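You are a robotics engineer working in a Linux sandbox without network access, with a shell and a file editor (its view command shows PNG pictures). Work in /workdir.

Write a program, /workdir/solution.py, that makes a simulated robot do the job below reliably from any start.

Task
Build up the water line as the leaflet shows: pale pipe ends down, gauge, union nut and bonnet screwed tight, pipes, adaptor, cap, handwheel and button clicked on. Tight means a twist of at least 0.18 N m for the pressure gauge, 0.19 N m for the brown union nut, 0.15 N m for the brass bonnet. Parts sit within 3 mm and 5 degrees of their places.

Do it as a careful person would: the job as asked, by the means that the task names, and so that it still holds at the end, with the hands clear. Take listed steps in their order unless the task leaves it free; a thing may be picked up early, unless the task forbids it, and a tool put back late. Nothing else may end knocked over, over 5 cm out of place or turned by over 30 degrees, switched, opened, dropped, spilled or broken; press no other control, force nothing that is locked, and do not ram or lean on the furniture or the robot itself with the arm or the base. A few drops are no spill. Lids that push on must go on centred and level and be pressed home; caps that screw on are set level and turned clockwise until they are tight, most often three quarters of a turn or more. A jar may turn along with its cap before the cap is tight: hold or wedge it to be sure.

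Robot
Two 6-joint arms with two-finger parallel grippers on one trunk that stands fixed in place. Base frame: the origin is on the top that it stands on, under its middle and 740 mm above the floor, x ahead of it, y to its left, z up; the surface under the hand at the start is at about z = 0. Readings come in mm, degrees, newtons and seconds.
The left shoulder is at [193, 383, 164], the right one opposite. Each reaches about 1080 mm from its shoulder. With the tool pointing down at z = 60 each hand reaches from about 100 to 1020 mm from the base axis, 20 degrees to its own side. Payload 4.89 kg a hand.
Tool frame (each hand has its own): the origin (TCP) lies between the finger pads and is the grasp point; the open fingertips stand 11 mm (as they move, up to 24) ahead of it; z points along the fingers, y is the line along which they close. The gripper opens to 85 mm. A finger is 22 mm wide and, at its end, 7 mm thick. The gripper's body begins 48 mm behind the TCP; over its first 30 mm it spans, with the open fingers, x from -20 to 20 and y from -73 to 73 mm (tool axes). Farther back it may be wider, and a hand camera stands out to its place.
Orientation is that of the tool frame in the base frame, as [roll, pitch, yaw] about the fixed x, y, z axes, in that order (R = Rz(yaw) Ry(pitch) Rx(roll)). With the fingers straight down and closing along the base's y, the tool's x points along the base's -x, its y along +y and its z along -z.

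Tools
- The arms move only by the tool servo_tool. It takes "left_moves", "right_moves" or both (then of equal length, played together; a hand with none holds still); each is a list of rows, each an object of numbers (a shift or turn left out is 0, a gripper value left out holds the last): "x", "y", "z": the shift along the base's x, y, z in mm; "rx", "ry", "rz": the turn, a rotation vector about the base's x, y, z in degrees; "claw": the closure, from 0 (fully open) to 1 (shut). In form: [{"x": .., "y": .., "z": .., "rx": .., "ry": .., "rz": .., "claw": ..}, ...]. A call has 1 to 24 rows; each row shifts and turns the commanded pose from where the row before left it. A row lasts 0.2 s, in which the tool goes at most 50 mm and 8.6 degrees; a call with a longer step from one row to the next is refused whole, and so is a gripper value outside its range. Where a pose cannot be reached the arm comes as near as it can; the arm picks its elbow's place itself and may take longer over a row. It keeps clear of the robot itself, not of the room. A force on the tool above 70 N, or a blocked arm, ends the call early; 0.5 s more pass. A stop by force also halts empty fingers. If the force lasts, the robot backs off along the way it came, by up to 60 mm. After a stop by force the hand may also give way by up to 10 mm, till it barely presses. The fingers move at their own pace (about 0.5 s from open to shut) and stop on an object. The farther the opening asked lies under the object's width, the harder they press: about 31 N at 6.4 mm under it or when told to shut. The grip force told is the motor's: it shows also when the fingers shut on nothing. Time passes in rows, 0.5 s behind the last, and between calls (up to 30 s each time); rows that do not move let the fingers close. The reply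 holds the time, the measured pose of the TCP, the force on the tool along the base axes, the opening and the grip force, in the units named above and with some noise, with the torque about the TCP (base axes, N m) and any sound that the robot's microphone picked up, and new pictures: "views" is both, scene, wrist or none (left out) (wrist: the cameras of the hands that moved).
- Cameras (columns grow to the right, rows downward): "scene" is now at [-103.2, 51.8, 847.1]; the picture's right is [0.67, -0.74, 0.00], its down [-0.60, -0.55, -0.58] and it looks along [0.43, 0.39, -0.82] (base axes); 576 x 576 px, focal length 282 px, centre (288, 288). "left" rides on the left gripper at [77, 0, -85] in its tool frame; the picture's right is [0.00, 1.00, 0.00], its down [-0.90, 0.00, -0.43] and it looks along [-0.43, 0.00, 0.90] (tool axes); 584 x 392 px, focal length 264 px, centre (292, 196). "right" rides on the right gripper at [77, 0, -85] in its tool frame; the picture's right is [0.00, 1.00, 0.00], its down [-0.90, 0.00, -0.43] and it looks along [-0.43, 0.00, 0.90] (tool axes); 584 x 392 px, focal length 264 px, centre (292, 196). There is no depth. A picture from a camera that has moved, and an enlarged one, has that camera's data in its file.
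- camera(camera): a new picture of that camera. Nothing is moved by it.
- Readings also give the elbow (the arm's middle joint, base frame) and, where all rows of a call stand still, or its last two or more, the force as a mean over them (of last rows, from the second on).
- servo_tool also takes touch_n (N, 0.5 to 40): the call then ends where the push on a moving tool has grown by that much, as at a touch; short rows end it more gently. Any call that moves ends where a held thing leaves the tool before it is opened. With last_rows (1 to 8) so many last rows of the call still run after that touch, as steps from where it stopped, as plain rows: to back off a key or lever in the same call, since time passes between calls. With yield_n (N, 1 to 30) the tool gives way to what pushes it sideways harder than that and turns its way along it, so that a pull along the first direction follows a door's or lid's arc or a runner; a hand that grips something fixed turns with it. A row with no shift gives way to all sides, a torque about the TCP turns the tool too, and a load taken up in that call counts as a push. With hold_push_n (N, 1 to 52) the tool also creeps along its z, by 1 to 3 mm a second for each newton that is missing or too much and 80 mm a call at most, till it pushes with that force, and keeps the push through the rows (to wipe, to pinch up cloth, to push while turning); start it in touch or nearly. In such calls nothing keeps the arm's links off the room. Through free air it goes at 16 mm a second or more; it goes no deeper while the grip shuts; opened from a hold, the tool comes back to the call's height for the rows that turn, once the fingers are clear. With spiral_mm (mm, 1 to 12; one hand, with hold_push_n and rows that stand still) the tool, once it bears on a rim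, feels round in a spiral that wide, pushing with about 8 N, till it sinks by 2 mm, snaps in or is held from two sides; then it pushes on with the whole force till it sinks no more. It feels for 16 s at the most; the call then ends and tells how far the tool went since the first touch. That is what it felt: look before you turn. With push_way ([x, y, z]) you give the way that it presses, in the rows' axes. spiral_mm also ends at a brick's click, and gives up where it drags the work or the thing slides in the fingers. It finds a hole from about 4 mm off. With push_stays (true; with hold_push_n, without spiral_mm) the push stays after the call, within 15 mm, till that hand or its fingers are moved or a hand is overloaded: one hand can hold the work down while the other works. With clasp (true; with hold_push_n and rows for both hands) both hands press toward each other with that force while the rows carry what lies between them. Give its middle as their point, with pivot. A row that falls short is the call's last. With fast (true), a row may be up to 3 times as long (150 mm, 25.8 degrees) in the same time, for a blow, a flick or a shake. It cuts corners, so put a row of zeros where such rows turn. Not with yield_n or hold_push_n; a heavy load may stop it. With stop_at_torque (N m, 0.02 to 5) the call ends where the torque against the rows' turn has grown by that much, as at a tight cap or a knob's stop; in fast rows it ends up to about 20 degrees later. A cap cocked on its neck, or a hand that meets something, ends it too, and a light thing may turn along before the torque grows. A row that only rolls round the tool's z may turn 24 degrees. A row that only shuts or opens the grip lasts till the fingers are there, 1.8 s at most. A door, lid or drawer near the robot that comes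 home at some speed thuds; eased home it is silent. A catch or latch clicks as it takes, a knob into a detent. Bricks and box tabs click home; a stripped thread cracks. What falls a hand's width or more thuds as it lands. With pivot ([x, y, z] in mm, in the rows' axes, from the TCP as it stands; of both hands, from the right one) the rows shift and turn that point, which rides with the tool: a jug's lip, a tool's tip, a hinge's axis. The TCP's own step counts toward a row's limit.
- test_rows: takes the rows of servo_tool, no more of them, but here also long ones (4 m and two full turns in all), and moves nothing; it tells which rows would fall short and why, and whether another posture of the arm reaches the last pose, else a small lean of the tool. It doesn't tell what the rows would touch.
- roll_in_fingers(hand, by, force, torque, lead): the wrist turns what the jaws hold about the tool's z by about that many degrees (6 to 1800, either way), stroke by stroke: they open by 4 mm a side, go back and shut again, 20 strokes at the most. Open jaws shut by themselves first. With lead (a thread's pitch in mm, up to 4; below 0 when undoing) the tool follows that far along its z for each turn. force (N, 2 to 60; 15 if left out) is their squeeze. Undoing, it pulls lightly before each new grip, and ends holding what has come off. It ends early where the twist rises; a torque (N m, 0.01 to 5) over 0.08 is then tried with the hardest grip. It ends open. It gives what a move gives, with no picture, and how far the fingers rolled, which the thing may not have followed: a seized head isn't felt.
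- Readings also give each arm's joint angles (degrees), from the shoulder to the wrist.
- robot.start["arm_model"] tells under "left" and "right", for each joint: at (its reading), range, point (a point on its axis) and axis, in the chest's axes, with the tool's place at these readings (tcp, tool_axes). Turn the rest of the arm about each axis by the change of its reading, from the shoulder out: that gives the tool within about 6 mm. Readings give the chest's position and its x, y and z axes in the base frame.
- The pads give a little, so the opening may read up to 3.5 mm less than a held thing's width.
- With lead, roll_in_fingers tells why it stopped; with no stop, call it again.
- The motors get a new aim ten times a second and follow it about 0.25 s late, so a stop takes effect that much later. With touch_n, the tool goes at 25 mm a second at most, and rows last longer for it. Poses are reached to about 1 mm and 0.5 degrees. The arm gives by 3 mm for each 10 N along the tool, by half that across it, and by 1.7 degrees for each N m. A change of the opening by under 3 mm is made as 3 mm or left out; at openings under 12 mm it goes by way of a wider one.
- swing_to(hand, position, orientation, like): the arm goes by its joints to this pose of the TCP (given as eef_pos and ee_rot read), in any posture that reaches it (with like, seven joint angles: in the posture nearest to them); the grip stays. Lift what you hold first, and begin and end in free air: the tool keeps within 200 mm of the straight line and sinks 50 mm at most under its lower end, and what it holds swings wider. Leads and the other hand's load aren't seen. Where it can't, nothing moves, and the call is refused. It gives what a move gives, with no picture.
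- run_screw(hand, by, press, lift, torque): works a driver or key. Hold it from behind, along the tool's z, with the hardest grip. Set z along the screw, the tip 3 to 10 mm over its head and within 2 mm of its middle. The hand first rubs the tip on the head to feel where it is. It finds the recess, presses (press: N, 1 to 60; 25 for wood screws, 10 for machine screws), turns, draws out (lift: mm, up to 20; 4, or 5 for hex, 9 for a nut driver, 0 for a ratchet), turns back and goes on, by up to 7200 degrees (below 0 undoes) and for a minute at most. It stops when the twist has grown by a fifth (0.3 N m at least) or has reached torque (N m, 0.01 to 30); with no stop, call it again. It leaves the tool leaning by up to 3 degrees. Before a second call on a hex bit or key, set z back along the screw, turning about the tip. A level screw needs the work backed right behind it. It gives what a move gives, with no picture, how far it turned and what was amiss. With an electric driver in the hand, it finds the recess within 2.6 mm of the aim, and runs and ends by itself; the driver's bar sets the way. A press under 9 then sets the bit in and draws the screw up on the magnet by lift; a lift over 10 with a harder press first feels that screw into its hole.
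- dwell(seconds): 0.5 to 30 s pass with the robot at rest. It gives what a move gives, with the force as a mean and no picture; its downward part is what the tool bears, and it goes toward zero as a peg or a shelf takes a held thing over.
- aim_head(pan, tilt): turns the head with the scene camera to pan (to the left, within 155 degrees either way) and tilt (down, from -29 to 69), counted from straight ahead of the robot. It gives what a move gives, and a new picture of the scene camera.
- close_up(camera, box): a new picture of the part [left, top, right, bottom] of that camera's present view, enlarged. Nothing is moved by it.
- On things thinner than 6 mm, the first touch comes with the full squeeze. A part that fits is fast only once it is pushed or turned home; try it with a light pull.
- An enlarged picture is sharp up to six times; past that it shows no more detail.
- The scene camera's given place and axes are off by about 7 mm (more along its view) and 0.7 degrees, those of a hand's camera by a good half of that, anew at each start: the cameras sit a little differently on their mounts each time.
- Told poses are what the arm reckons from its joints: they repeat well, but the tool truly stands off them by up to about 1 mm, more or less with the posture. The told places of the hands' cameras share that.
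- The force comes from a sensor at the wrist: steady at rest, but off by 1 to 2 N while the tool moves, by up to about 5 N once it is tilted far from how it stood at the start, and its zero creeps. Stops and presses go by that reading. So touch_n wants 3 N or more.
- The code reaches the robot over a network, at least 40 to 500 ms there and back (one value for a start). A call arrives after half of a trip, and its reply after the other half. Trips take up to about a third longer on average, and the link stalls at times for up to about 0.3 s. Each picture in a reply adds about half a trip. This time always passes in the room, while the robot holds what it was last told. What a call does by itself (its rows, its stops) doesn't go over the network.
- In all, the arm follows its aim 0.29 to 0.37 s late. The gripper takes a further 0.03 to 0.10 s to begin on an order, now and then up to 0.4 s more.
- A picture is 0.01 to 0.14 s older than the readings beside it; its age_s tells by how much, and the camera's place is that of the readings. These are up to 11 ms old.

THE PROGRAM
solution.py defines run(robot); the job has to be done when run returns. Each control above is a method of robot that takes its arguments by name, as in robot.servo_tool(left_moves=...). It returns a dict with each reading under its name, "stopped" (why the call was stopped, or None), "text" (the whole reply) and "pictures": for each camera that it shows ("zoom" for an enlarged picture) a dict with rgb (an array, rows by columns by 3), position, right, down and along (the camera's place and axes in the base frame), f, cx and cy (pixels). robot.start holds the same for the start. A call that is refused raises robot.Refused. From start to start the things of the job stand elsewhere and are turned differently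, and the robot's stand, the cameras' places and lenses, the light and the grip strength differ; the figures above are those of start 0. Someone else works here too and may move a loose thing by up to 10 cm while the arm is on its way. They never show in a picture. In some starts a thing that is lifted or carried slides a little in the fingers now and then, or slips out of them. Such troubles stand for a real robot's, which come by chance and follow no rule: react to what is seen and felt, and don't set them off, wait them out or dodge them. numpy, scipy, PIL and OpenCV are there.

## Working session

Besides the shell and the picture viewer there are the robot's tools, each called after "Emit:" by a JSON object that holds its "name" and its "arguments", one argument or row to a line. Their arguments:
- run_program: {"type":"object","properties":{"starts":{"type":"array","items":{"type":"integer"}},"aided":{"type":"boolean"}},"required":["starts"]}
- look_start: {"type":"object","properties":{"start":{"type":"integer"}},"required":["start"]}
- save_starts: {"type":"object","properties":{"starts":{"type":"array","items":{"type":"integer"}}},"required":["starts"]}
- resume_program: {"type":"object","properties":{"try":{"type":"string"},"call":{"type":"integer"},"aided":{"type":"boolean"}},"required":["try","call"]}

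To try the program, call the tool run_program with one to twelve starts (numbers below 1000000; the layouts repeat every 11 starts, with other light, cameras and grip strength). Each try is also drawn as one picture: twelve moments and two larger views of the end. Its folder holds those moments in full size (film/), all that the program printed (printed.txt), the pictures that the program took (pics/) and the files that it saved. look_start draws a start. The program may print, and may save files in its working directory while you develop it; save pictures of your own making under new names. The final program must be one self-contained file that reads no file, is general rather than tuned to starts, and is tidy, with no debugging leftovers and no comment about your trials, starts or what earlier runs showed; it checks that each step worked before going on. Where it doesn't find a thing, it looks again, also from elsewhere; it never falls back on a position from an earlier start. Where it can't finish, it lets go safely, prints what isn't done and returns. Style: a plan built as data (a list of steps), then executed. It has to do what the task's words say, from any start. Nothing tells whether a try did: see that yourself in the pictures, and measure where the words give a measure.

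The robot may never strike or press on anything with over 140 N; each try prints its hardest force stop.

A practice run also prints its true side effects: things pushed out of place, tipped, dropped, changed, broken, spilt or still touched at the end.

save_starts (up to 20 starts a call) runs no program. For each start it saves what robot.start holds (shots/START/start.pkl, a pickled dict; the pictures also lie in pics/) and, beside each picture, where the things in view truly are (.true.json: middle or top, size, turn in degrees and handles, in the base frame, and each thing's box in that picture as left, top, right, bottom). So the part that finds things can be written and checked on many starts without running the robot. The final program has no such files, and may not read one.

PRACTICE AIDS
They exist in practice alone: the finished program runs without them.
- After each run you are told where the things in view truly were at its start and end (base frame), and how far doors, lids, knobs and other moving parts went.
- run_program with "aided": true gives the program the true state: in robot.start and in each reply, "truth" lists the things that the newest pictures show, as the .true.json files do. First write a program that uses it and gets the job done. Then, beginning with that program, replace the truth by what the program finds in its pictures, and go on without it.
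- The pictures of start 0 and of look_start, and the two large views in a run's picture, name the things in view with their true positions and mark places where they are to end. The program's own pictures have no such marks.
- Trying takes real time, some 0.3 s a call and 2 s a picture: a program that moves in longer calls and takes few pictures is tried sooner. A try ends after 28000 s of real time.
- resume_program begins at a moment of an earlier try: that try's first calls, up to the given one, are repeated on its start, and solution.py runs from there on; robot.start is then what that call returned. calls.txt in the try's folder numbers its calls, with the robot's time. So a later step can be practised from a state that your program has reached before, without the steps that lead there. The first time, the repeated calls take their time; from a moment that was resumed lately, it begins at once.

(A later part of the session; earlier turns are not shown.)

```bash
cd /workdir; cat src/85_fit.py src/90_plan.py dev/d0.py
```

```text
# ---------------------------------------------------------------- fitting

class Fitter:
    """Carries out the steps of the plan."""

    ATTEMPTS = 8
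    SPARE_TWIST = 1.8      # how many times the asked twist a thread is given

    def __init__(self, scout):
        self.scout, self.bench, self.porter = scout, scout.bench, Porter(scout)
        self.snaps = 0

    @property
    def hand(self):
        return self.scout.hand

    @property
    def height(self):
        """How high the held part is over the bench."""
        return self.porter.frame[2, 3] - self.bench.level

    def seat(self, step):
        return self.bench.port(step.port) @ along(step.seat)

    def walled_in(self, plan):
        """The steps whose parts will be much harder to take than now, once the line has grown."""
        bench, charted, efforts = self.bench, self.bench.places, {}
        bench.places = dict(charted)
        for step in plan:
            efforts[step] = self.porter.effort(step.part) if step.part in charted else 0
            bench.places[step.part] = self.seat(step)
        bench.places = charted
        return [step for step, effort in efforts.items()
                if effort > Porter.CRAMPED and self.porter.effort(step.part) < effort - 20]

    def make_room(self, plan):
        """Moves the parts that would be walled in to free spots."""
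        for _ in range(self.ATTEMPTS):
            steps = self.walled_in(plan)
            if not steps:
                return
            try:
                self.porter.stand(steps[0].part)
            except Trouble as trouble:
                self.recover(steps[0], trouble)

    def do(self, step):
        for _ in range(self.ATTEMPTS):
            try:
                if step.part not in self.bench.places:
                    raise Trouble(f"the {step.part.name} is not to be seen")
                if step.joint == "screw" and self.entered(step, self.bench.places[step.part]):
                    self.regrip(step)
                else:
                    self.bring(step)
                getattr(self, step.joint)(step)
                return self.check(step)
            except Trouble as trouble:
                self.recover(step, trouble)
        raise Trouble(f"the {step.part.name} would not go on")

    def entered(self, step, frame):
        """Whether a part in this pose has gone into its joint."""
        local = invert(self.bench.port(step.port)) @ frame
        return norm(local[:2, 3]) < 4 and lean(local) < 8 and step.seat - 6 < local[2, 3] < step.meets + 2

    def bring(self, step):
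        """Fetches the part, lines it up by sight and lowers it into its joint, feeling for the way where it catches."""
        hand, porter, level = self.hand, self.porter, self.bench.level
        porter.fetch(step.part)
        guide = step.guides[0]
        top = guide.shape.height + (self.bench.places[guide][2, 3] - level if guide in PARTS else 0)
        port = self.bench.port(step.port)
        turns = np.arange(0, 360, 15)
        if step.joint == "screw":
            turns = max(self.stretches(step, self.seat(step) @ invert(porter.held)), key=len)
        target = porter.carry(np.array([port @ spin(turn) for turn in turns]), (step.seat, top + 60))
        axes = [self.scout.receiver(guide, (step.part.shape, porter.frame)) for guide in step.guides]
        entry, end = (pose((*(axis - port[:2, 3]), 0)) @ target @ invert(porter.held) for axis in (axes[0], axes[-1]))
        self.snaps = hand.snaps
        if hand.follow([along(top + 6) @ entry], 5, rest=1, touch_n=5):
            raise Trouble(f"the {step.part.name} met something over its place")
        hand.aim = hand.pose
        way = [(top + 3, entry), (min(top, step.meets + 12), entry), (min(top, step.meets + 5), end), (step.meets - 5, end)]
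        hand.follow([along(height) @ tool for height, tool in way], 1.0, rest=1, touch_n=4)
        for leeway in (2, 3, 4, 4):
            if self.height < step.meets + leeway:
                return
            hand.servo([np.zeros(6)] * 2, hold_push_n=6, spiral_mm=3)
            hand.follow([along(0.5) @ hand.aim], rest=1)
            if self.height > step.meets:
                hand.press(self.height - step.meets + 4, 5)
        raise Trouble(f"the {step.part.name} doesn't find its way in")

    def set(self, step):
        if self.height > step.seat + 1:
            self.hand.press(self.height - step.seat + 3, 9)
        self.porter.let_go()

    def click(self, step):
        """Pushes the part till it snaps; if the grip is too weak for that, the fingertips press on its top."""
        hand, part = self.hand, step.part
        if hand.snaps == self.snaps:
            hand.press(self.height - step.seat + 9, 22)
        held = self.porter.held
        self.porter.let_go()
        if hand.snaps == self.snaps:
            corners = part.shape.corners
            opening = max(0, 2 * corners[corners[:, 1] > part.shape.height - 0.7, 0].max() - 10)
            above = along(part.shape.height + fingertips(opening) + 8) @ FINGERS_DOWN
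            tool = spun_like(pose((*(hand.pose @ held)[:2, 3], self.bench.level + step.meets)) @ above, hand.pose)
            hand.grip(opening)
            hand.settle(tool, 12)
            hand.press(step.meets - step.seat + 24, 34)
            hand.settle(along(40) @ tool, 12)

    def screw(self, step):
        """Turns the part till it is tight; what it screws onto is held for the last of it, if that might turn along."""
        thread = 360 * (step.meets - step.seat) / step.lead
        if step.steadied is None:
            return self.wind(step, 1.6 * thread, self.SPARE_TWIST * step.twist)
        self.wind(step, 1.1 * thread)
        with self.steadying(step):
            self.regrip(step)
            self.wind(step, 0.7 * thread, self.SPARE_TWIST * step.twist)

    def stretches(self, step, tool):
        """The stretches of turn about the port's axis, from this pose, over which the open hand stays clear."""
        angles, centre = np.arange(-360, 361, 15), self.bench.port(step.port)[:3, 3]
        joints = self.hand.arm.joints([about(centre, angle) @ tool for angle in angles])
        clear = self.scout.planner([step.part]).clear(joints, step.part.bands[0][2] + PLAY, 4)
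        return np.split(angles[clear], 1 + np.flatnonzero((np.diff(angles[clear]) > 15) | (np.abs(np.diff(joints[clear, 5])) > 40)))

    def regrip(self, step):
        """Grips a part that is on its thread, where the hand has most room to turn it."""
        part, grip = step.part, fitting_grip(step.part)
        self.bench.places[part] = pose(self.bench.places[part][:3, 3])
        turns = max(self.stretches(step, self.bench.places[part] @ grip.frame), key=len)
        takes = self.porter.takes(part, [grip], turns) if len(turns) else []
        if not takes or not self.porter.take(part, *takes[0][1:]):
            raise Trouble(f"there is no room to turn the {part.name}")

    def wind(self, step, limit, twist=None):
        """Turns the held part clockwise, stroke by stroke, up to a twist (or till it is snug), and lets go."""
        hand, porter = self.hand, self.porter
        centre, start, travel = porter.frame[:3, 3], hand.pose, max(0, self.height - step.seat)
        room = next((turns for turns in self.stretches(step, along(-travel) @ start) if 0 in turns), [0])
        low = max(room[0], min(0, room[-1] - 120), -120)
        high = min(room[-1], low + 120)
        if high - low < 30:
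            raise Trouble(f"there is no room to turn the {step.part.name}")
        at, turned, snug_at, idle = 0.0, 0.0, -np.inf, hand.twist(centre)
        while turned < limit:
            if at < low + 4:
                hand.grip(porter.grip.width + PLAY)
                height = start[2, 3] - min(travel, step.lead * turned / 360)
                hand.follow([pose((*centre[:2], height)) @ spin(high) @ pose(-start[:3, 3]) @ start], rest=1)
                at, idle, hand.aim = high, hand.twist(centre), hand.pose
                hand.grip(0)
            gentle, before = turned < snug_at + 24, hand.pose
            angles = np.array([-3]) if gentle else np.linspace(0, low - at, int((at - low) / 8.2) + 2)[1:]
            stopped = hand.follow([along(step.lead * angle / 360) @ about(centre, angle) @ hand.aim for angle in angles],
                                  rest=1, **({} if gentle else {"stop_at_torque": 0.1}))
            change, load = difference(before, hand.pose), hand.twist(centre) - idle
            at, turned = at + change[5], turned - min(change[5], -1)
            if gentle and load > (twist or 0.07):
                break
            if stopped or load > 0.05:
                snug_at = turned
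            elif change[5] < -40:
                centre[:2] = before[:2, 3] + np.linalg.solve(np.eye(2) - spin(change[5])[:2, :2], change[:2])
        porter.let_go()
        if twist and turned >= limit:
            raise Trouble(f"the {step.part.name} doesn't get tight")

    def holding_pose(self, step):
        """Where the hand can hold the steadied part from the side and leave the other one room to turn."""
        hand, bench, turner, (low, high, width) = self.hand, self.bench, self.scout.other.arm, step.steadied.bands[0]
        column = [part for part, frame in bench.places.items() if norm(frame[:2, 3] - self.seat(step)[:2, 3]) < 6]
        middle = pose(apply(bench.places[step.steadied], (0.6 * low + 0.4 * high) * UP))
        tools = np.array([middle @ spin(heading) @ FINGERS_DOWN @ pitch(side * angle) @ along(11 - fingertips(width))
                          for heading, side, angle in lattice(np.arange(0, 360, 4), [-1, 1], np.arange(54, 91, 3))])
        stops = tools[:, None] @ np.array([along(-back) for back in (0, 30, 60)])
        costs = self.scout.planner(column).rate(stops, width + PLAY, hand.joints)
        grip = fitting_grip(step.part)
        turning = turner.joints([self.seat(step) @ spin(turn) @ grip.frame for turn in range(0, 360, 15)])
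        turning = turner.body(turning[np.isfinite(turning[:, 0])], grip.width + PLAY)
        for index in np.flatnonzero(np.isfinite(costs)):
            free = np.sum(gaps(turning, hand.arm.body(hand.arm.joints(tools[[index]]), width)[0]) > 6)
            costs[index] -= 6 * min(free, 16) if free > 4 else -np.inf
        if not np.isfinite(costs.min()):
            raise Trouble(f"there is no room to hold the {step.steadied.name}")
        return tools[costs.argmin()]

    @contextmanager
    def steadying(self, step):
        """Has the other hand hold the steadied part meanwhile."""
        scout, width = self.scout, step.steadied.bands[0][2]
        self.hand.settle(along(50) @ self.hand.pose)
        try:
            with scout.other_hand() as holder:
                scout.chart_approach()
                tool = self.holding_pose(step)
                scout.go(tool @ along(-60), opening=width + PLAY)
                if holder.follow([tool], 4, rest=1, touch_n=7):
                    raise Trouble(f"the fingers met something at the {step.steadied.name}")
                for opening in (width + 4, 0):
                    holder.grip(opening)
                    holder.follow([holder.pose], rest=1)
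                if not holder.holds(width):
                    raise Trouble(f"the fingers missed the {step.steadied.name}")
            yield
        finally:
            self.free_hand(step)
            with scout.other_hand() as holder:
                holder.grip(width + PLAY)
                scout.back_off()
                scout.park()

    def check(self, step):
        """Looks whether the part sits in its place."""
        seat = self.seat(step)
        frame, support = self.scout.on_line(step.part, seat, 6)
        miss = apply(invert(seat), frame[:3, 3])
        if support < 0.45 or norm(miss) > 2.8 or lean(frame) > 4.5:
            raise Trouble(f"the {step.part.name} doesn't sit in its place")
        self.bench.places[step.part] = seat
        self.bench.fitted.append(step.part)

    def free_hand(self, step):
        """Lets go of what is held, in its joint or else on a free spot, and draws the hand back from where it is."""
        hand, porter = self.hand, self.porter
        hand.servo([np.zeros(6)])
        if porter.part is not None and self.entered(step, porter.frame) and step.joint != "set":
            porter.let_go()
        elif porter.part is not None and hand.holds(porter.grip.width):
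            porter.put_away()
        else:
            porter.part = None
            self.scout.back_off()

    def recover(self, step, trouble):
        """Frees the hand and finds the part again, on the line or on the bench."""
        print(f"Looking again, as {trouble}.")
        scout, bench, part = self.scout, self.bench, step.part
        last = self.porter.frame if self.porter.part is not None else bench.places.get(part)
        self.free_hand(step)
        last = bench.places.get(part, last)
        if last is not None and norm(last[:2, 3] - self.seat(step)[:2, 3]) < 25:
            bench.places[part] = along(10) @ self.seat(step)
            frame, support = scout.on_line(part, along(8) @ self.seat(step), 14)
            if support > 0.55:
                bench.places[part] = frame
                return
        scout.chart(scout.survey(11, bench.manifold[:3, 3], None if last is None else last[:3, 3] * [1, 1, 0]))
# ---------------------------------------------------------------- the plan

@dataclass(frozen=True)
class Step:
    part: Part
    joint: str            # "set", "click" or "screw"
    port: Port
    guides: tuple         # what it is lined up with, as it comes down
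    meets: float          # the part's height over the bench where its joint begins to resist
    seat: float           # and where it is home
    lead: float = 0       # of a thread
    twist: float = 0      # that counts as tight, in N m
    steadied: Part = None


PLAN = (
    Step(JUMPER, "set", VALVE, (VALVE,), meets=54.0, seat=54.0),
    Step(GASKET, "set", UNION, (UNION,), meets=66.0, seat=63.3),
    Step(LONG_PIPE, "click", TEE, (TEE,), meets=53.5, seat=52.3),
    Step(BONNET, "screw", VALVE, (JUMPER, VALVE), meets=66.3, seat=61.3, lead=1.8, twist=0.15),
    Step(TAIL, "set", UNION, (GASKET,), meets=72.0, seat=69.2),
    Step(ADAPTOR, "click", TEE, (LONG_PIPE,), meets=132.0, seat=119.0),
    Step(DOME, "set", VALVE, (BONNET,), meets=64.0, seat=64.0),
    Step(NUT, "screw", UNION, (TAIL,), meets=67.9, seat=60.5, lead=2.5, twist=0.19),
    Step(STRAINER, "set", TEE, (ADAPTOR,), meets=152.0, seat=150.0),
    Step(GAUGE, "screw", TEE, (STRAINER,), meets=159.2, seat=153.2, lead=2.1, twist=0.18, steadied=ADAPTOR),
    Step(HANDWHEEL, "click", VALVE, (BONNET,), meets=106.0, seat=104.2),
    Step(SHORT_PIPE, "click", UNION, (TAIL,), meets=87.5, seat=86.2),
    Step(BUTTON, "click", VALVE, (HANDWHEEL,), meets=123.0, seat=122.0),
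    Step(CAP, "click", UNION, (SHORT_PIPE,), meets=121.5, seat=120.2),
)


def run(robot):
    scout = Scout(robot)
    fitter, step = Fitter(scout), PLAN[0]
    try:
        scout.begin()
        fitter.make_room(PLAN)
        for step in PLAN:
            fitter.do(step)
    except Trouble as trouble:
        print(f"Stopped: {trouble}.")
    for action in (lambda: fitter.free_hand(step), scout.park):
        try:
            action()
        except Trouble as trouble:
            print(f"The hand may not be clear: {trouble}.")
    left = [step.part.name for step in PLAN if step.part not in scout.bench.fitted]
    print(f"Not done: {', '.join(left)}." if left else "The water line is built.")
# ---- development wrapper: logs, keeps pictures, compares with the truth
import pickle,time,traceback,os
np.set_printoptions(suppress=True,precision=2,linewidth=200)
LOG=open('log.txt','w'); SHOTS=[]; CUR={}
def say(*a): print(f"{CUR.get('clock',0):.0f}",*a,file=LOG,flush=True)
def dump(v,**k): return dict(rgb=v.rgb,told=v.told,frame=v.frame,focal=v.focal,centre=v.centre,tool=v.tool,opening=v.opening,**k)
class Log:
    def __init__(s,r): s.r=r; s.start=r.start; s.Refused=r.Refused; s.f=open('moves.txt','w'); s.n=0
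    def __getattr__(s,n):
        def call(**k):
            r=getattr(s.r,n)(**k); s.n+=1; CUR['clock']=r.get('clock',CUR.get('clock',0)); CUR['call']=s.n
            if 'truth' in r: CUR['truth']=r['truth']
            if n=='servo_tool':
                side='left' if 'left_moves' in k else 'right'; rows=k[side+'_moves']
                tot=[round(sum(w.get(a,0) for w in rows),1) for a in ('x','y','z','rx','ry','rz')]
                ex=[l for l in r['text'].split('\n') if l and not l.startswith(('left_','right_','chest','clock','left joints','right joints','head','stops so far'))]
                ex=[l for l in ex if 'as much as was asked' not in l]
                p=CUR.get('porter'); P=''
                if p and p.part is not None and p.hand.side==side:
                    T=pose(r[side+'_eef_pos'],Rotation.from_euler('xyz',r[side+'_ee_rot'],degrees=True).as_rotvec(degrees=True)); P=(invert(p.bench.manifold)@T@p.held)[:3,3].round(1)
                print(s.n,r['clock'],side[0],len(rows),tot,round(85*(1-rows[0]['claw']),1) if 'claw' in rows[0] else '',{a:b for a,b in k.items() if 'moves' not in a} or '','->',r[side+'_eef_pos'],'P',P,'F',r[side+'_ft_force'],'M',r[side+'_moment'][2],'w',r[side+'_width'],r[side+'_grasp_force'],'STOP' if r['stopped'] else '',ex or '',file=s.f,flush=True)
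                if ex and any(w in ' '.join(ex) for w in('leant','thud','crack','left the','blocked','above 70','reach')): say('  !!',s.n,ex)
            return r
        return call
_locate=locate
def locate(model,views,guess,*a,**k):
    f,sup=_locate(model,views,guess,*a,**k); who=sys._getframe(1).f_code.co_name
    if who in('measure','in_hand','receiver','on_line'):
        part=next((p.name for p in PARTS if p.shape is model),'port'); c=apply(f,model.middle); t=next((t for t in CUR.get('truth',[]) if t['name']==part),None)
        d=c-apply(guess,model.middle)
        if who=='in_hand': d=d@views[0].tool[:3,:3]
        say(' ',who,part,'sup %.2f'%sup,'d',d.round(1),'lean %.1f'%lean(f),*(('| err',(c-t['centre']).round(0)[:2],'foot',t['foot_top_z'][0],'tilt',t['tilt']) if t else ()))
        for v in views: SHOTS.append(dump(v,tag=who,part=part,fit=f,guess=guess,sup=sup,clock=CUR['clock']))
    return f,sup
import sys
def wrap(cls,name,before=None,after=None):
    old=getattr(cls,name)
    def new(s,*a,**k):
        if before: before(s,*a,**k)
        r=old(s,*a,**k)
        if after: after(s,r,*a,**k)
        return r
    setattr(cls,name,new)
def state(sc): 
    b=sc.bench
    return dict(side=sc.hand.side,tone=sc.hand.tone,mount=sc.hand.mount,manifold=b.manifold,level=b.level,others=b.others,idle=b.idle,joints=sc.hand.joints,places={p.name:f for p,f in b.places.items()},fitted=[p.name for p in b.fitted],call=CUR['call'],start={k:v for k,v in CUR['start'].items() if k!='pictures'})
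STATES=[]
def before_do(s,step):
    CUR['porter']=s.porter; say('STEP',step.part.name,'call',CUR['call']); STATES.append(state(s.scout))
wrap(Fitter,'do',before_do)
def rec(s,step,trouble): say('TROUBLE',repr(sys.exc_info()[1]),'call',CUR['call'],[f.name for f in traceback.extract_tb(sys.exc_info()[2]) if f.name!='new']); STATES.append(state(s.scout))
wrap(Fitter,'recover',rec)
wrap(Porter,'take',after=lambda s,r,part,grip,turn:say('  take',r,'slant %.0f'%slant(s.hand.pose),'w',s.hand.opening,s.hand.read('grasp_force')))
wrap(Fitter,'bring',after=lambda s,r,step:say('  in at %.1f (meets %.1f)'%(s.height,step.meets),'snaps',s.hand.snaps-s.snaps))
wrap(Fitter,'click',after=lambda s,r,step:say('  snaps',s.hand.snaps-s.snaps))
wrap(Porter,'stand',lambda s,part:(CUR.update(porter=s),say(' stand',part.name)))
wrap(Fitter,'holding_pose',after=lambda s,r,step:say('  holder z',r[:3,2],'slant %.0f'%slant(r)))
wrap(Scout,'chart_approach',after=lambda s,r:STATES.append(state(s)))
_twist=Hand.twist
SURV=[]
def charted(s,r,views):
    b=s.bench; say(' chart',{p.name.split()[-1]:(*apply(f,p.shape.middle)[:2].round().astype(int).tolist(),round(lean(f))) for p,f in b.places.items() if p not in b.fitted},'\n   missing',[p.name for p in PARTS if p not in b.places])
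    n=len(SURV); SURV.append(0); pickle.dump(dict(state(s),shots=[dict(dump(v,side=s.hand.side,tag=''),rgb=cv2.imencode('.jpg',v.rgb,[1,97,cv2.IMWRITE_JPEG_SAMPLING_FACTOR,cv2.IMWRITE_JPEG_SAMPLING_FACTOR_444])[1]) for v in views]),open(f'survey{n}.pkl','wb'))
wrap(Scout,'chart',after=charted)
_run=run
def run(robot):
    CUR['start']=robot.start; t=time.process_time()
    try: _run(Log(robot))
    finally:
        for d in SHOTS: d['rgb']=cv2.imencode('.jpg',d['rgb'],[1,95,cv2.IMWRITE_JPEG_SAMPLING_FACTOR,cv2.IMWRITE_JPEG_SAMPLING_FACTOR_444])[1]
        pickle.dump(SHOTS,open('shots.pkl','wb')); pickle.dump(STATES,open('states.pkl','wb')); say('cpu',round(time.process_time()-t))
```

```bash
cd /workdir/runs; grep -n -E "STEP|TROUBLE|!!|chart|missing|stand" 034_start13/log.txt | cut -c1-420; echo; grep -n -E "TROUBLE|!!|stand" 034_start17/log.txt | cut -c1-420
```

```text
1:114  chart {'button': (402, 377, 0), 'gauge': (294, 602, 0), 'handwheel': (352, 132, 0), 'nut': (238, 461, 0), 'bonnet': (266, 117, 90), 'gasket': (246, 202, 0), 'pipe': (421, 248, 90), 'adaptor': (400, 494, 90), 'cap': (223, 622, 0), 'jumper': (450, 344, 0), 'washer': (433, 421, 0), 'tail': (148, 291, 0), 'dome': (235, 288, 0)} 
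2:   missing []
3:114 STEP brass jumper call 90
10:182 STEP black union gasket call 110
18:222 STEP long brown pipe call 130
19:222  stand long brown pipe
23:251  stand long brown pipe
35:344 STEP brass bonnet call 182
36:344  stand brass bonnet
47:530 STEP brown union tail call 259
48:530  stand brown union tail
62:600 STEP blue adaptor call 293
63:600  stand blue adaptor
75:693 STEP chrome cover dome call 334
76:693  stand chrome cover dome
79:701 TROUBLE Trouble('the chrome cover dome is not where it was') call 337 ['do', 'bring', 'fetch', 'stand', 'take', 'measure']
80:776  chart {'handwheel': (351, 133, 0), 'button': (402, 377, 0), 'nut': (238, 462, 0), 'gauge': (294, 602, 0), 'cap': (224, 622, 0), 'pipe': (418, 249, 90), 'washer': (432, 422, 0), 'dome': (236, 287, 0)} 
81:   missing []
82:776  stand chrome cover dome
94:879 STEP brown union nut call 434
95:879  stand brown union nut
105:1083 STEP orange strainer washer call 515
111:1104   !! 527 ['heard: thud', 'stopped in row 1 (left hand): the held thing left the tool; the commanded pose is now the measured one']
112:1104 TROUBLE Trouble('stopped in row 1 (left hand): the held thing left the tool; the commanded pose is now the measured one') call 527 ['do', 'bring', 'follow', '<genexpr>', 'servo']
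116:1126   !! 539 ['stopped in row 3 (left hand): the held thing left the tool; the commanded pose is now the measured one']
117:1126 TROUBLE Trouble('stopped in row 3 (left hand): the held thing left the tool; the commanded pose is now the measured one') call 539 ['do', 'bring', 'carry', 'lift', 'follow', '<genexpr>', 'servo']
119:1213  chart {'button': (402, 376, 0), 'handwheel': (349, 133, 0), 'gauge': (293, 601, 0), 'cap': (223, 621, 0), 'pipe': (419, 246, 90), 'washer': (467, 273, 180)} 
120:   missing []
121:1213  stand orange strainer washer
122:1213 TROUBLE Trouble("the orange strainer washer can't be gripped where it lies") call 607 ['do', 'bring', 'fetch', 'stand', 'plan_standing']
123:1295  chart {'button': (402, 376, 0), 'handwheel': (352, 132, 0), 'gauge': (295, 601, 0), 'cap': (224, 622, 0), 'pipe': (421, 244, 90), 'washer': (468, 274, 180)} 
124:   missing []
125:1295  stand orange strainer washer
126:1295 TROUBLE Trouble("the orange strainer washer can't be gripped where it lies") call 666 ['do', 'bring', 'fetch', 'stand', 'plan_standing']
127:1378  chart {'button': (402, 376, 0), 'handwheel': (351, 132, 0), 'gauge': (294, 601, 0), 'cap': (224, 622, 0), 'pipe': (420, 245, 90), 'washer': (468, 274, 180)} 
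128:   missing []
129:1378  stand orange strainer washer
130:1378 TROUBLE Trouble("the orange strainer washer can't be gripped where it lies") call 726 ['do', 'bring', 'fetch', 'stand', 'plan_standing']
131:1456  chart {'handwheel': (350, 134, 0), 'button': (403, 376, 0), 'gauge': (295, 601, 0), 'cap': (224, 622, 0), 'pipe': (421, 244, 90), 'washer': (468, 274, 180)} 
132:   missing []
133:1456  stand orange strainer washer
134:1456 TROUBLE Trouble("the orange strainer washer can't be gripped where it lies") call 785 ['do', 'bring', 'fetch', 'stand', 'plan_standing']
135:1527  chart {'button': (402, 378, 0), 'handwheel': (352, 130, 0), 'gauge': (295, 601, 0), 'cap': (225, 621, 0), 'pipe': (420, 244, 90), 'washer': (467, 274, 180)} 
136:   missing []
137:1527  stand orange strainer washer
138:1527 TROUBLE Trouble("the orange strainer washer can't be gripped where it lies") call 842 ['do', 'bring', 'fetch', 'stand', 'plan_standing']
139:1614  chart {'button': (402, 376, 0), 'handwheel': (350, 134, 0), 'gauge': (294, 601, 0), 'cap': (224, 622, 0), 'pipe': (420, 244, 90), 'washer': (468, 274, 180)} 
140:   missing []
141:1614  stand orange strainer washer
142:1614 TROUBLE Trouble("the orange strainer washer can't be gripped where it lies") call 901 ['do', 'bring', 'fetch', 'stand', 'plan_standing']
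143:1702  chart {'button': (402, 376, 0), 'handwheel': (352, 131, 0), 'gauge': (294, 601, 0), 'cap': (224, 622, 0), 'pipe': (420, 246, 90), 'washer': (467, 273, 180)} 
144:   missing []

4:155  stand brass jumper
23:311  stand long brown pipe
27:349  stand long brown pipe
40:437  stand brass bonnet
61:705  stand blue adaptor
65:742  stand blue adaptor
88:894 TROUBLE Trouble('the fingers missed the brown union nut') call 382 ['do', 'bring', 'fetch', 'take']
127:1574  stand short brown pipe
130:1595   !! 678 ["left hand out of reach, approached as far as the arm can: row 1 (row 1: the arm would meet the robot's body; short by 10.0 mm and 0.0 degrees)"]
131:1595 TROUBLE Trouble('the arm fell short of its way') call 678 ['do', 'bring', 'fetch', 'stand', 'carry', 'lift', 'settle', 'follow', '<genexpr>', 'servo']
132:1597   !! 680 ["left hand out of reach, approached as far as the arm can: row 1 (row 1: the arm would meet the robot's body; short by 3.0 mm and 0.0 degrees)"]
133:1600   !! 682 ["left hand out of reach, approached as far as the arm can: row 1 (row 1: the arm would meet the robot's body; short by 3.0 mm and 0.0 degrees)"]
```

```bash
cd /workdir/runs; sed -n 62,120p 034_start13/log.txt | cut -c1-200; awk '$1>=515 && $1<=541' 034_start13/moves.txt | cut -c1-260
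```

```text
600 STEP blue adaptor call 293
600  stand blue adaptor
608   measure blue adaptor sup 0.89 d [ 0.2 -0.1  0. ] lean 90.0 | err [-0.  1.] foot 0.0 tilt 90
614   take True slant 45 w 34.0 35.7
624   in_hand blue adaptor sup 0.90 d [-2.  -1.2  0.9] lean 0.4 | err [-2.  1.] foot 40.0 tilt 1
637   measure blue adaptor sup 0.90 d [ 0.  -0.3  0. ] lean 0.0 | err [-1.  1.] foot 0.0 tilt 0
637   measure blue adaptor sup 0.33 d [-1.1  0.4  0. ] lean 180.0 | err [0. 2.] foot 0.0 tilt 0
644   take True slant 0 w 34.0 35.7
651   in_hand blue adaptor sup 0.97 d [-0.8 -1.8 -0.1] lean 0.4 | err [-1.  1.] foot 197.0 tilt 0
651   receiver long brown pipe sup 0.85 d [0.7 0.3 0. ] lean 0.0 | err [-0.  0.] foot 52.0 tilt 0
658   in at 133.7 (meets 132.0) snaps 0
680   snaps 1
693   on_line blue adaptor sup 0.69 d [ 0.   0.  -0.2] lean 3.6 | err [-1.  0.] foot 119.0 tilt 1
693 STEP chrome cover dome call 334
693  stand chrome cover dome
701   measure chrome cover dome sup 0.37 d [-1.2 -2.9  0. ] lean 0.0 | err [5. 8.] foot 0.0 tilt 0
701   measure chrome cover dome sup 0.25 d [-3.1  2.3  0. ] lean 180.0 | err [-0.  5.] foot 0.0 tilt 0
701 TROUBLE Trouble('the chrome cover dome is not where it was') call 337 ['do', 'bring', 'fetch', 'stand', 'take', 'measure']
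776  chart {'handwheel': (351, 133, 0), 'button': (402, 377, 0), 'nut': (238, 462, 0), 'gauge': (294, 602, 0), 'cap': (224, 622, 0), 'pipe': (418, 249, 90), 'washer': (432, 422, 0), 'dome': (236, 287,
   missing []
776  stand chrome cover dome
814   measure chrome cover dome sup 0.85 d [-0.2  0.2  0. ] lean 0.0 | err [-0. -0.] foot 0.0 tilt 0
814   measure chrome cover dome sup 0.35 d [-0.3 -0.6  0. ] lean 180.0 | err [-3. -0.] foot 0.0 tilt 0
822   take True slant 8 w 52.1 35.4
828   in_hand chrome cover dome sup 0.82 d [-0.  -0.1  0.4] lean 0.2 | err [-0. -1.] foot 40.0 tilt 0
838   measure chrome cover dome sup 0.88 d [ 0.3 -0.3  0. ] lean 0.0 | err [-1. -0.] foot 0.0 tilt 0
838   measure chrome cover dome sup 0.42 d [-0.2  1.   0. ] lean 180.0 | err [-4.  2.] foot 0.0 tilt 0
845   take True slant 0 w 51.5 35.9
851   in_hand chrome cover dome sup 0.84 d [-0.6 -0.3  0.2] lean 0.3 | err [-1. -0.] foot 178.0 tilt 0
851   receiver brass bonnet sup 0.86 d [-0.2 -0.2  0. ] lean 0.0 | err [-1. -0.] foot 61.0 tilt 0
870   in at 64.0 (meets 64.0) snaps 0
879   on_line chrome cover dome sup 0.91 d [-0.9  0.4  0.3] lean 0.5 | err [-2.  1.] foot 64.0 tilt 0
879 STEP brown union nut call 434
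879  stand brown union nut
889   measure brown union nut sup 0.92 d [-0.6  1.4  0. ] lean 0.0 | err [-0.  1.] foot 0.0 tilt 0
896   take True slant 15 w 53.5 35.7
904   in_hand brown union nut sup 0.89 d [-0.5 -1.5  0.5] lean 0.3 | err [-2.  1.] foot 40.0 tilt 0
914   measure brown union nut sup 0.83 d [-0.4 -0.1  0. ] lean 0.0 | err [-2.  1.] foot 0.0 tilt 0
922   take True slant 0 w 54.1 35.3
929   in_hand brown union nut sup 0.93 d [-0.6 -1.2 -0.6] lean 0.2 | err [-1.  1.] foot 164.0 tilt 0
929   receiver brown union tail sup 0.67 d [ 0.1 -0.1  0. ] lean 0.0 | err [-1.  0.] foot 69.0 tilt 0
950   in at 68.3 (meets 67.9) snaps 0
1083   on_line brown union nut sup 0.82 d [-0.4 -0.  -0.3] lean 0.7 | err [-1.  0.] foot 60.0 tilt 0
1083 STEP orange strainer washer call 515
1090   measure orange strainer washer sup 0.85 d [ 0.6 -0.3  0. ] lean 0.0 | err [-1.  0.] foot 0.0 tilt 0
1090   measure orange strainer washer sup 0.47 d [-0.4 -0.4  0. ] lean 71.0 | err [-8.  5.] foot 0.0 tilt 0
1096   take True slant 0 w 18.8 17.2
1102   in_hand orange strainer washer sup 0.94 d [-0.3  0.2  0.6] lean 0.2 | err [-1.  1.] foot 222.0 tilt 0
1102   receiver blue adaptor sup 0.69 d [ 0.8 -0.   0. ] lean 0.0 | err [-0.  0.] foot 119.0 tilt 1
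1104   !! 527 ['heard: thud', 'stopped in row 1 (left hand): the held thing left the tool; the commanded pose is now the measured one']
1104 TROUBLE Trouble('stopped in row 1 (left hand): the held thing left the tool; the commanded pose is now the measured one') call 527 ['do', 'bring', 'follow', '<genexpr>', 'servo']
1114   on_line orange strainer washer sup 0.60 d [  0.2  -1.1 -14.4] lean 0.7 | err [-132.  146.] foot 0.0 tilt 180
1119   measure orange strainer washer sup 0.52 d [1.1 0.5 0.1] lean 2.4 | err [-131.  147.] foot 0.0 tilt 180
1125   take True slant 2 w 20.1 20.7
1126   !! 539 ['stopped in row 3 (left hand): the held thing left the tool; the commanded pose is now the measured one']
1126 TROUBLE Trouble('stopped in row 3 (left hand): the held thing left the tool; the commanded pose is now the measured one') call 539 ['do', 'bring', 'carry', 'lift', 'follow', '<genexpr>', 'servo']
1142   on_line orange strainer washer sup 0.55 d [ -0.7  -0.2 -13.1] lean 0.8 | err [-133.  147.] foot 0.0 tilt 180
1213  chart {'button': (402, 376, 0), 'handwheel': (349, 133, 0), 'gauge': (293, 601, 0), 'cap': (223, 621, 0), 'pipe': (419, 246, 90), 'washer': (467, 273, 180)} 
   missing []
516 1085.2 l 1 [0, 0, 0, 0, 0, 0] 30.5  -> [339.9, 269.9, 141.6] P  F [-2.2, 1.2, 0.3] M -0.15 w 30.4 0.1  
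517 1089.5 l 17 [92.6, 152.0, -29.0, -29.2, -17.3, 58.8]   -> [432.2, 421.9, 113.2] P  F [0.8, -0.5, 0.3] M 0.0 w 30.4 0.1  
519 1091.1 l 2 [0.2, 0.3, -10.5, -0.4, 0.1, 0.2]   -> [432.6, 422.0, 102.3] P  F [0.3, -0.5, 0.8] M 0.02 w 30.4 0.0  
520 1094.7 l 14 [-0.2, 0.2, -64.6, -0.0, -0.2, -0.3]  {'touch_n': 7} -> [432.9, 422.0, 37.7] P  F [0.7, -0.5, 1.1] M 0.02 w 30.4 0.1  
521 1096.1 l 1 [0, 0, 0, 0, 0, 0] 15.5  -> [432.9, 422.0, 38.0] P  F [0.5, -0.2, 1.1] M 0.02 w 18.8 17.2  
522 1097.5 l 3 [0.0, 0.0, 10.0, 0.0, 0.0, 0.0]   -> [432.8, 421.9, 47.1] P [93.2 97.   9.1] F [0.6, 0.1, 0.0] M 0.01 w 18.8 16.9  
523 1099.4 l 6 [0.0, 0.0, 50.0, 0.0, 0.0, 0.0]   -> [432.6, 421.9, 97.5] P [93.  97.  59.5] F [0.7, -0.3, 0.0] M 0.01 w 18.8 17.4  
524 1102.3 l 10 [-93.4, -2.3, 162.1, 0.0, 0.1, -60.0]   -> [339.6, 419.7, 259.5] P [  0.5  95.1 221.5] F [0.7, -0.4, 0.0] M 0.01 w 18.8 17.1  
527 1103.8 l 12 [0.6, -0.4, -53.3, -0.2, 0.1, -0.2]  {'touch_n': 5} -> [339.4, 419.6, 254.8] P [ -0.1  95.4 216.2] F [0.5, -0.3, 0.0] M 0.03 w 15.2 0.1 STOP ['heard: thud', 'stopped in row 1 (left hand): the held thing left the tool; the commanded pose is now 
528 1104.7 l 1 [0.0, 0.0, 0.0, 0.0, 0.0, 0.0]   -> [339.4, 419.6, 254.7] P [  0.   95.4 216.1] F [0.0, -0.2, -0.1] M 0.02 w 15.2 0.0  
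529 1109.2 l 18 [-14.4, -0.6, -0.2, 3.7, -5.0, -89.6]   -> [324.9, 419.1, 255.1] P  F [1.1, -0.2, 0.6] M 0.02 w 15.2 0.2  
531 1114.0 l 18 [15.2, -54.8, -19.3, 37.9, -18.7, 83.4]   -> [340.4, 364.6, 235.5] P  F [-2.0, 1.4, 0.4] M -0.14 w 15.5 0.0  
533 1117.6 l 9 [0.1, 54.5, 20.8, -31.2, -12.6, 44.9]   -> [340.7, 418.6, 257.0] P  F [0.2, -0.8, 0.4] M 0.01 w 15.2 0.1  
534 1118.8 l 1 [0, 0, 0, 0, 0, 0] 30.5  -> [340.7, 418.5, 255.9] P  F [0.4, -0.1, -0.1] M 0.01 w 30.4 0.0  
536 1120.3 l 2 [3.3, -0.4, -10.7, 1.0, 1.7, -0.1]   -> [343.8, 418.1, 245.6] P  F [0.1, -0.2, 0.0] M 0.01 w 30.4 0.0  
537 1124.0 l 14 [-2.3, 1.0, -64.3, 0.1, 0.0, -0.1]  {'touch_n': 7} -> [341.2, 420.0, 181.7] P  F [0.7, -0.1, 0.5] M 0.03 w 30.4 0.0  
538 1125.1 l 1 [0, 0, 0, 0, 0, 0] 15.5  -> [341.2, 420.0, 181.8] P  F [0.7, -0.4, 0.9] M 0.02 w 20.1 20.7  
539 1126.5 l 3 [0.0, 0.0, 10.0, 0.0, 0.0, 0.0]   -> [341.4, 420.0, 192.2] P [  1.2  94.6 154.1] F [0.3, -0.2, 0.1] M 0.01 w 13.2 0.1 STOP ['stopped in row 3 (left hand): the held thing left the tool; the commanded pose is now the measured one']
540 1127.5 l 1 [0.0, 0.0, 0.0, 0.0, 0.0, 0.0]   -> [341.3, 419.9, 192.1] P [  1.1  94.5 154. ] F [0.3, -0.5, 0.4] M 0.01 w 15.8 0.0  
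541 1128.6 l 1 [0, 0, 0, 0, 0, 0] 21.8  -> [341.3, 419.9, 192.0] P  F [0.4, 0.0, 0.4] M 0.02 w 22.1 0.1  
```

```bash
cd /workdir/runs; sed -n 84,95p 034_start17/log.txt | cut -c1-200; sed -n 125,140p 034_start17/log.txt | cut -c1-200; awk '$1>=670 && $1<=700' 034_start17/moves.txt | cut -c1-230;  awk '$1>=376 && $1<=384' 034_start17/moves.txt | cut -c1-230; ls 034_start17
```

```text
882   on_line chrome cover dome sup 0.88 d [0.3 0.3 0.5] lean 0.6 | err [-0.  1.] foot 64.0 tilt 0
882 STEP brown union nut call 377
886   measure brown union nut sup 0.80 d [0.1 0.5 0. ] lean 0.0 | err [-0.  1.] foot 0.0 tilt 0
886   measure brown union nut sup 0.33 d [1.4 1.6 0. ] lean 180.0 | err [1. 5.] foot 0.0 tilt 0
894 TROUBLE Trouble('the fingers missed the brown union nut') call 382 ['do', 'bring', 'fetch', 'take']
1000  chart {'nut': (304, 54, 0), 'button': (125, 227, 0), 'cap': (488, 598, 0), 'handwheel': (195, 108, 0), 'pipe': (161, 510, 90), 'gauge': (412, 401, 0), 'washer': (262, 584, 0)} 
   missing []
1029   measure brown union nut sup 0.80 d [-0.5  0.3  0. ] lean 0.0 | err [-0.  1.] foot 0.0 tilt 0
1029   measure brown union nut sup 0.32 d [-1.6  1.1  0. ] lean 180.0 | err [-4.  4.] foot 0.0 tilt 0
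1038   take True slant 0 w 53.9 30.7
1046   in_hand brown union nut sup 0.93 d [ 0.4 -0.6 -0.9] lean 0.4 | err [-0.  1.] foot 164.0 tilt 0
1046   receiver brown union tail sup 0.74 d [-0.4  0.7  0. ] lean 0.0 | err [-0.  1.] foot 69.0 tilt 0
1574   on_line red handwheel sup 0.81 d [-0.2 -0.1  0.2] lean 0.3 | err [0. 1.] foot 104.0 tilt 0
1574 STEP short brown pipe call 670
1574  stand short brown pipe
1584   measure short brown pipe sup 0.81 d [-1.3 -0.1  0. ] lean 90.0 | err [-1.  1.] foot 0.0 tilt 90
1592   take True slant 21 w 24.8 30.5
1595   !! 678 ["left hand out of reach, approached as far as the arm can: row 1 (row 1: the arm would meet the robot's body; short by 10.0 mm and 0.0 degrees)"]
1595 TROUBLE Trouble('the arm fell short of its way') call 678 ['do', 'bring', 'fetch', 'stand', 'carry', 'lift', 'settle', 'follow', '<genexpr>', 'servo']
1597   !! 680 ["left hand out of reach, approached as far as the arm can: row 1 (row 1: the arm would meet the robot's body; short by 3.0 mm and 0.0 degrees)"]
1600   !! 682 ["left hand out of reach, approached as far as the arm can: row 1 (row 1: the arm would meet the robot's body; short by 3.0 mm and 0.0 degrees)"]
1608 cpu 128
671 1579.5 l 1 [0, 0, 0, 0, 0, 0] 37.0  -> [345.4, 177.6, 184.4] P  F [-0.7, -0.2, -0.5] M 0.04 w 37.1 0.1  
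672 1584.4 l 19 [-151.2, 353.9, -80.8, -27.7, 1.6, 73.4]   -> [193.7, 531.3, 103.7] P  F [-1.2, -0.6, 2.2] M 0.05 w 37.1 0.1  
674 1586.6 l 2 [-1.5, -2.6, -9.4, 0.2, -0.2, -0.1]   -> [191.9, 528.9, 94.2] P  F [-1.9, -0.4, 2.4] M 0.07 w 37.1 0.0  
675 1590.5 l 14 [-16.4, -16.9, -60.5, 0.2, -0.2, -0.1]  {'touch_n': 7} -> [175.6, 511.7, 33.4] P  F [-0.8, -0.4, 2.0] M 0.04 w 37.1 0.0  
676 1592.0 l 1 [0, 0, 0, 0, 0, 0] 0.0  -> [175.6, 511.8, 33.4] P  F [-1.0, -0.4, 1.9] M 0.06 w 24.8 30.5  
677 1593.6 l 3 [0.0, 0.0, 10.0, 0.0, 0.0, 0.0]   -> [175.4, 511.6, 41.5] P [-202.2  194.3   20.6] F [-1.0, -0.1, 1.1] M 0.04 w 24.8 30.7  
678 1594.8 l 3 [0.0, 0.0, 20.0, 0.0, 0.0, 0.0]   -> [175.4, 511.6, 41.4] P [-202.2  194.3   20.5] F [-1.1, -0.2, 1.2] M 0.04 w 24.8 31.0  ["left hand out of reach, approached as far as the arm can: row 1 (row 1: the arm would meet
679 1596.2 l 1 [0.0, 0.0, 0.0, 0.0, 0.0, 0.0]   -> [175.4, 511.6, 41.4] P [-202.2  194.3   20.5] F [-1.4, -0.1, 1.1] M 0.05 w 24.8 31.1  
680 1597.4 l 3 [0.0, 0.0, 10.0, 0.0, 0.0, 0.0]   -> [175.4, 511.6, 41.4] P [-202.2  194.3   20.5] F [-1.2, -0.3, 1.0] M 0.05 w 24.8 30.9  ["left hand out of reach, approached as far as the arm can: row 1 (row 1: the arm would meet
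681 1598.6 l 1 [0.0, 0.0, 0.0, 0.0, 0.0, 0.0]   -> [175.4, 511.6, 41.4] P [-202.2  194.3   20.5] F [-1.2, 0.1, 1.0] M 0.06 w 24.8 30.6  
682 1599.9 l 3 [0.0, 0.0, 10.0, 0.0, 0.0, 0.0]   -> [175.4, 511.6, 41.4] P [-202.2  194.3   20.5] F [-1.4, 0.0, 1.1] M 0.06 w 24.8 30.7  ["left hand out of reach, approached as far as the arm can: row 1 (row 1: the arm would meet 
683 1605.7 l 24 [115.9, 235.7, 302.4, -5.8, -33.5, -139.4]   -> [291.0, 747.4, 344.3] P [-15.1 428.1 316.8] F [-1.3, -0.4, 1.0] M 0.02 w 24.8 30.7  
684 1607.5 l 4 [8.6, 12.6, 26.2, 1.0, -1.3, -12.0]   -> [300.0, 760.4, 370.4] P [ -5.  434.4 343.5] F [-1.2, -0.2, 0.6] M 0.04 w 24.8 30.3  
376 881.9 l 16 [16.1, -48.3, -17.7, 34.8, -20.2, 84.5]   -> [344.3, 177.5, 144.0] P  F [0.7, 0.0, -1.0] M 0.13 w 64.0 0.0  
378 886.3 l 9 [-112.5, -179.8, -43.1, -34.3, 3.6, -14.4]   -> [232.4, -2.1, 101.1] P  F [0.0, 0.1, 0.3] M 0.02 w 64.0 0.0  
380 888.6 l 2 [-0.6, 1.1, -10.2, -0.0, 0.2, -0.3]   -> [231.8, -0.5, 91.0] P  F [-0.4, -0.6, 0.8] M 0.03 w 64.0 0.0  
381 892.6 l 15 [0.0, -0.5, -65.1, -0.3, -0.2, 0.2]  {'touch_n': 7} -> [231.6, -0.7, 26.4] P  F [-0.2, -0.7, 1.1] M 0.04 w 64.0 0.1  
382 894.2 l 1 [0, 0, 0, 0, 0, 0] 0.0  -> [231.6, -0.7, 26.3] P  F [-0.1, -0.9, 1.2] M 0.03 w 0.0 24.6  
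383 895.4 l 1 [0.0, 0.0, 0.0, 0.0, 0.0, 0.0]   -> [231.6, -0.7, 26.3] P  F [-0.2, -0.7, 1.2] M 0.03 w 0.0 23.9  
384 896.9 l 1 [0, 0, 0, 0, 0, 0] 6.0  -> [231.6, -0.7, 26.2] P  F [-0.1, -0.8, 1.1] M 0.03 w 5.9 0.1  
calls.txt
film
film.png
log.txt
moves.txt
pics
printed.txt
shots.pkl
solution.py
states.pkl
survey0.pkl
survey1.pkl
```

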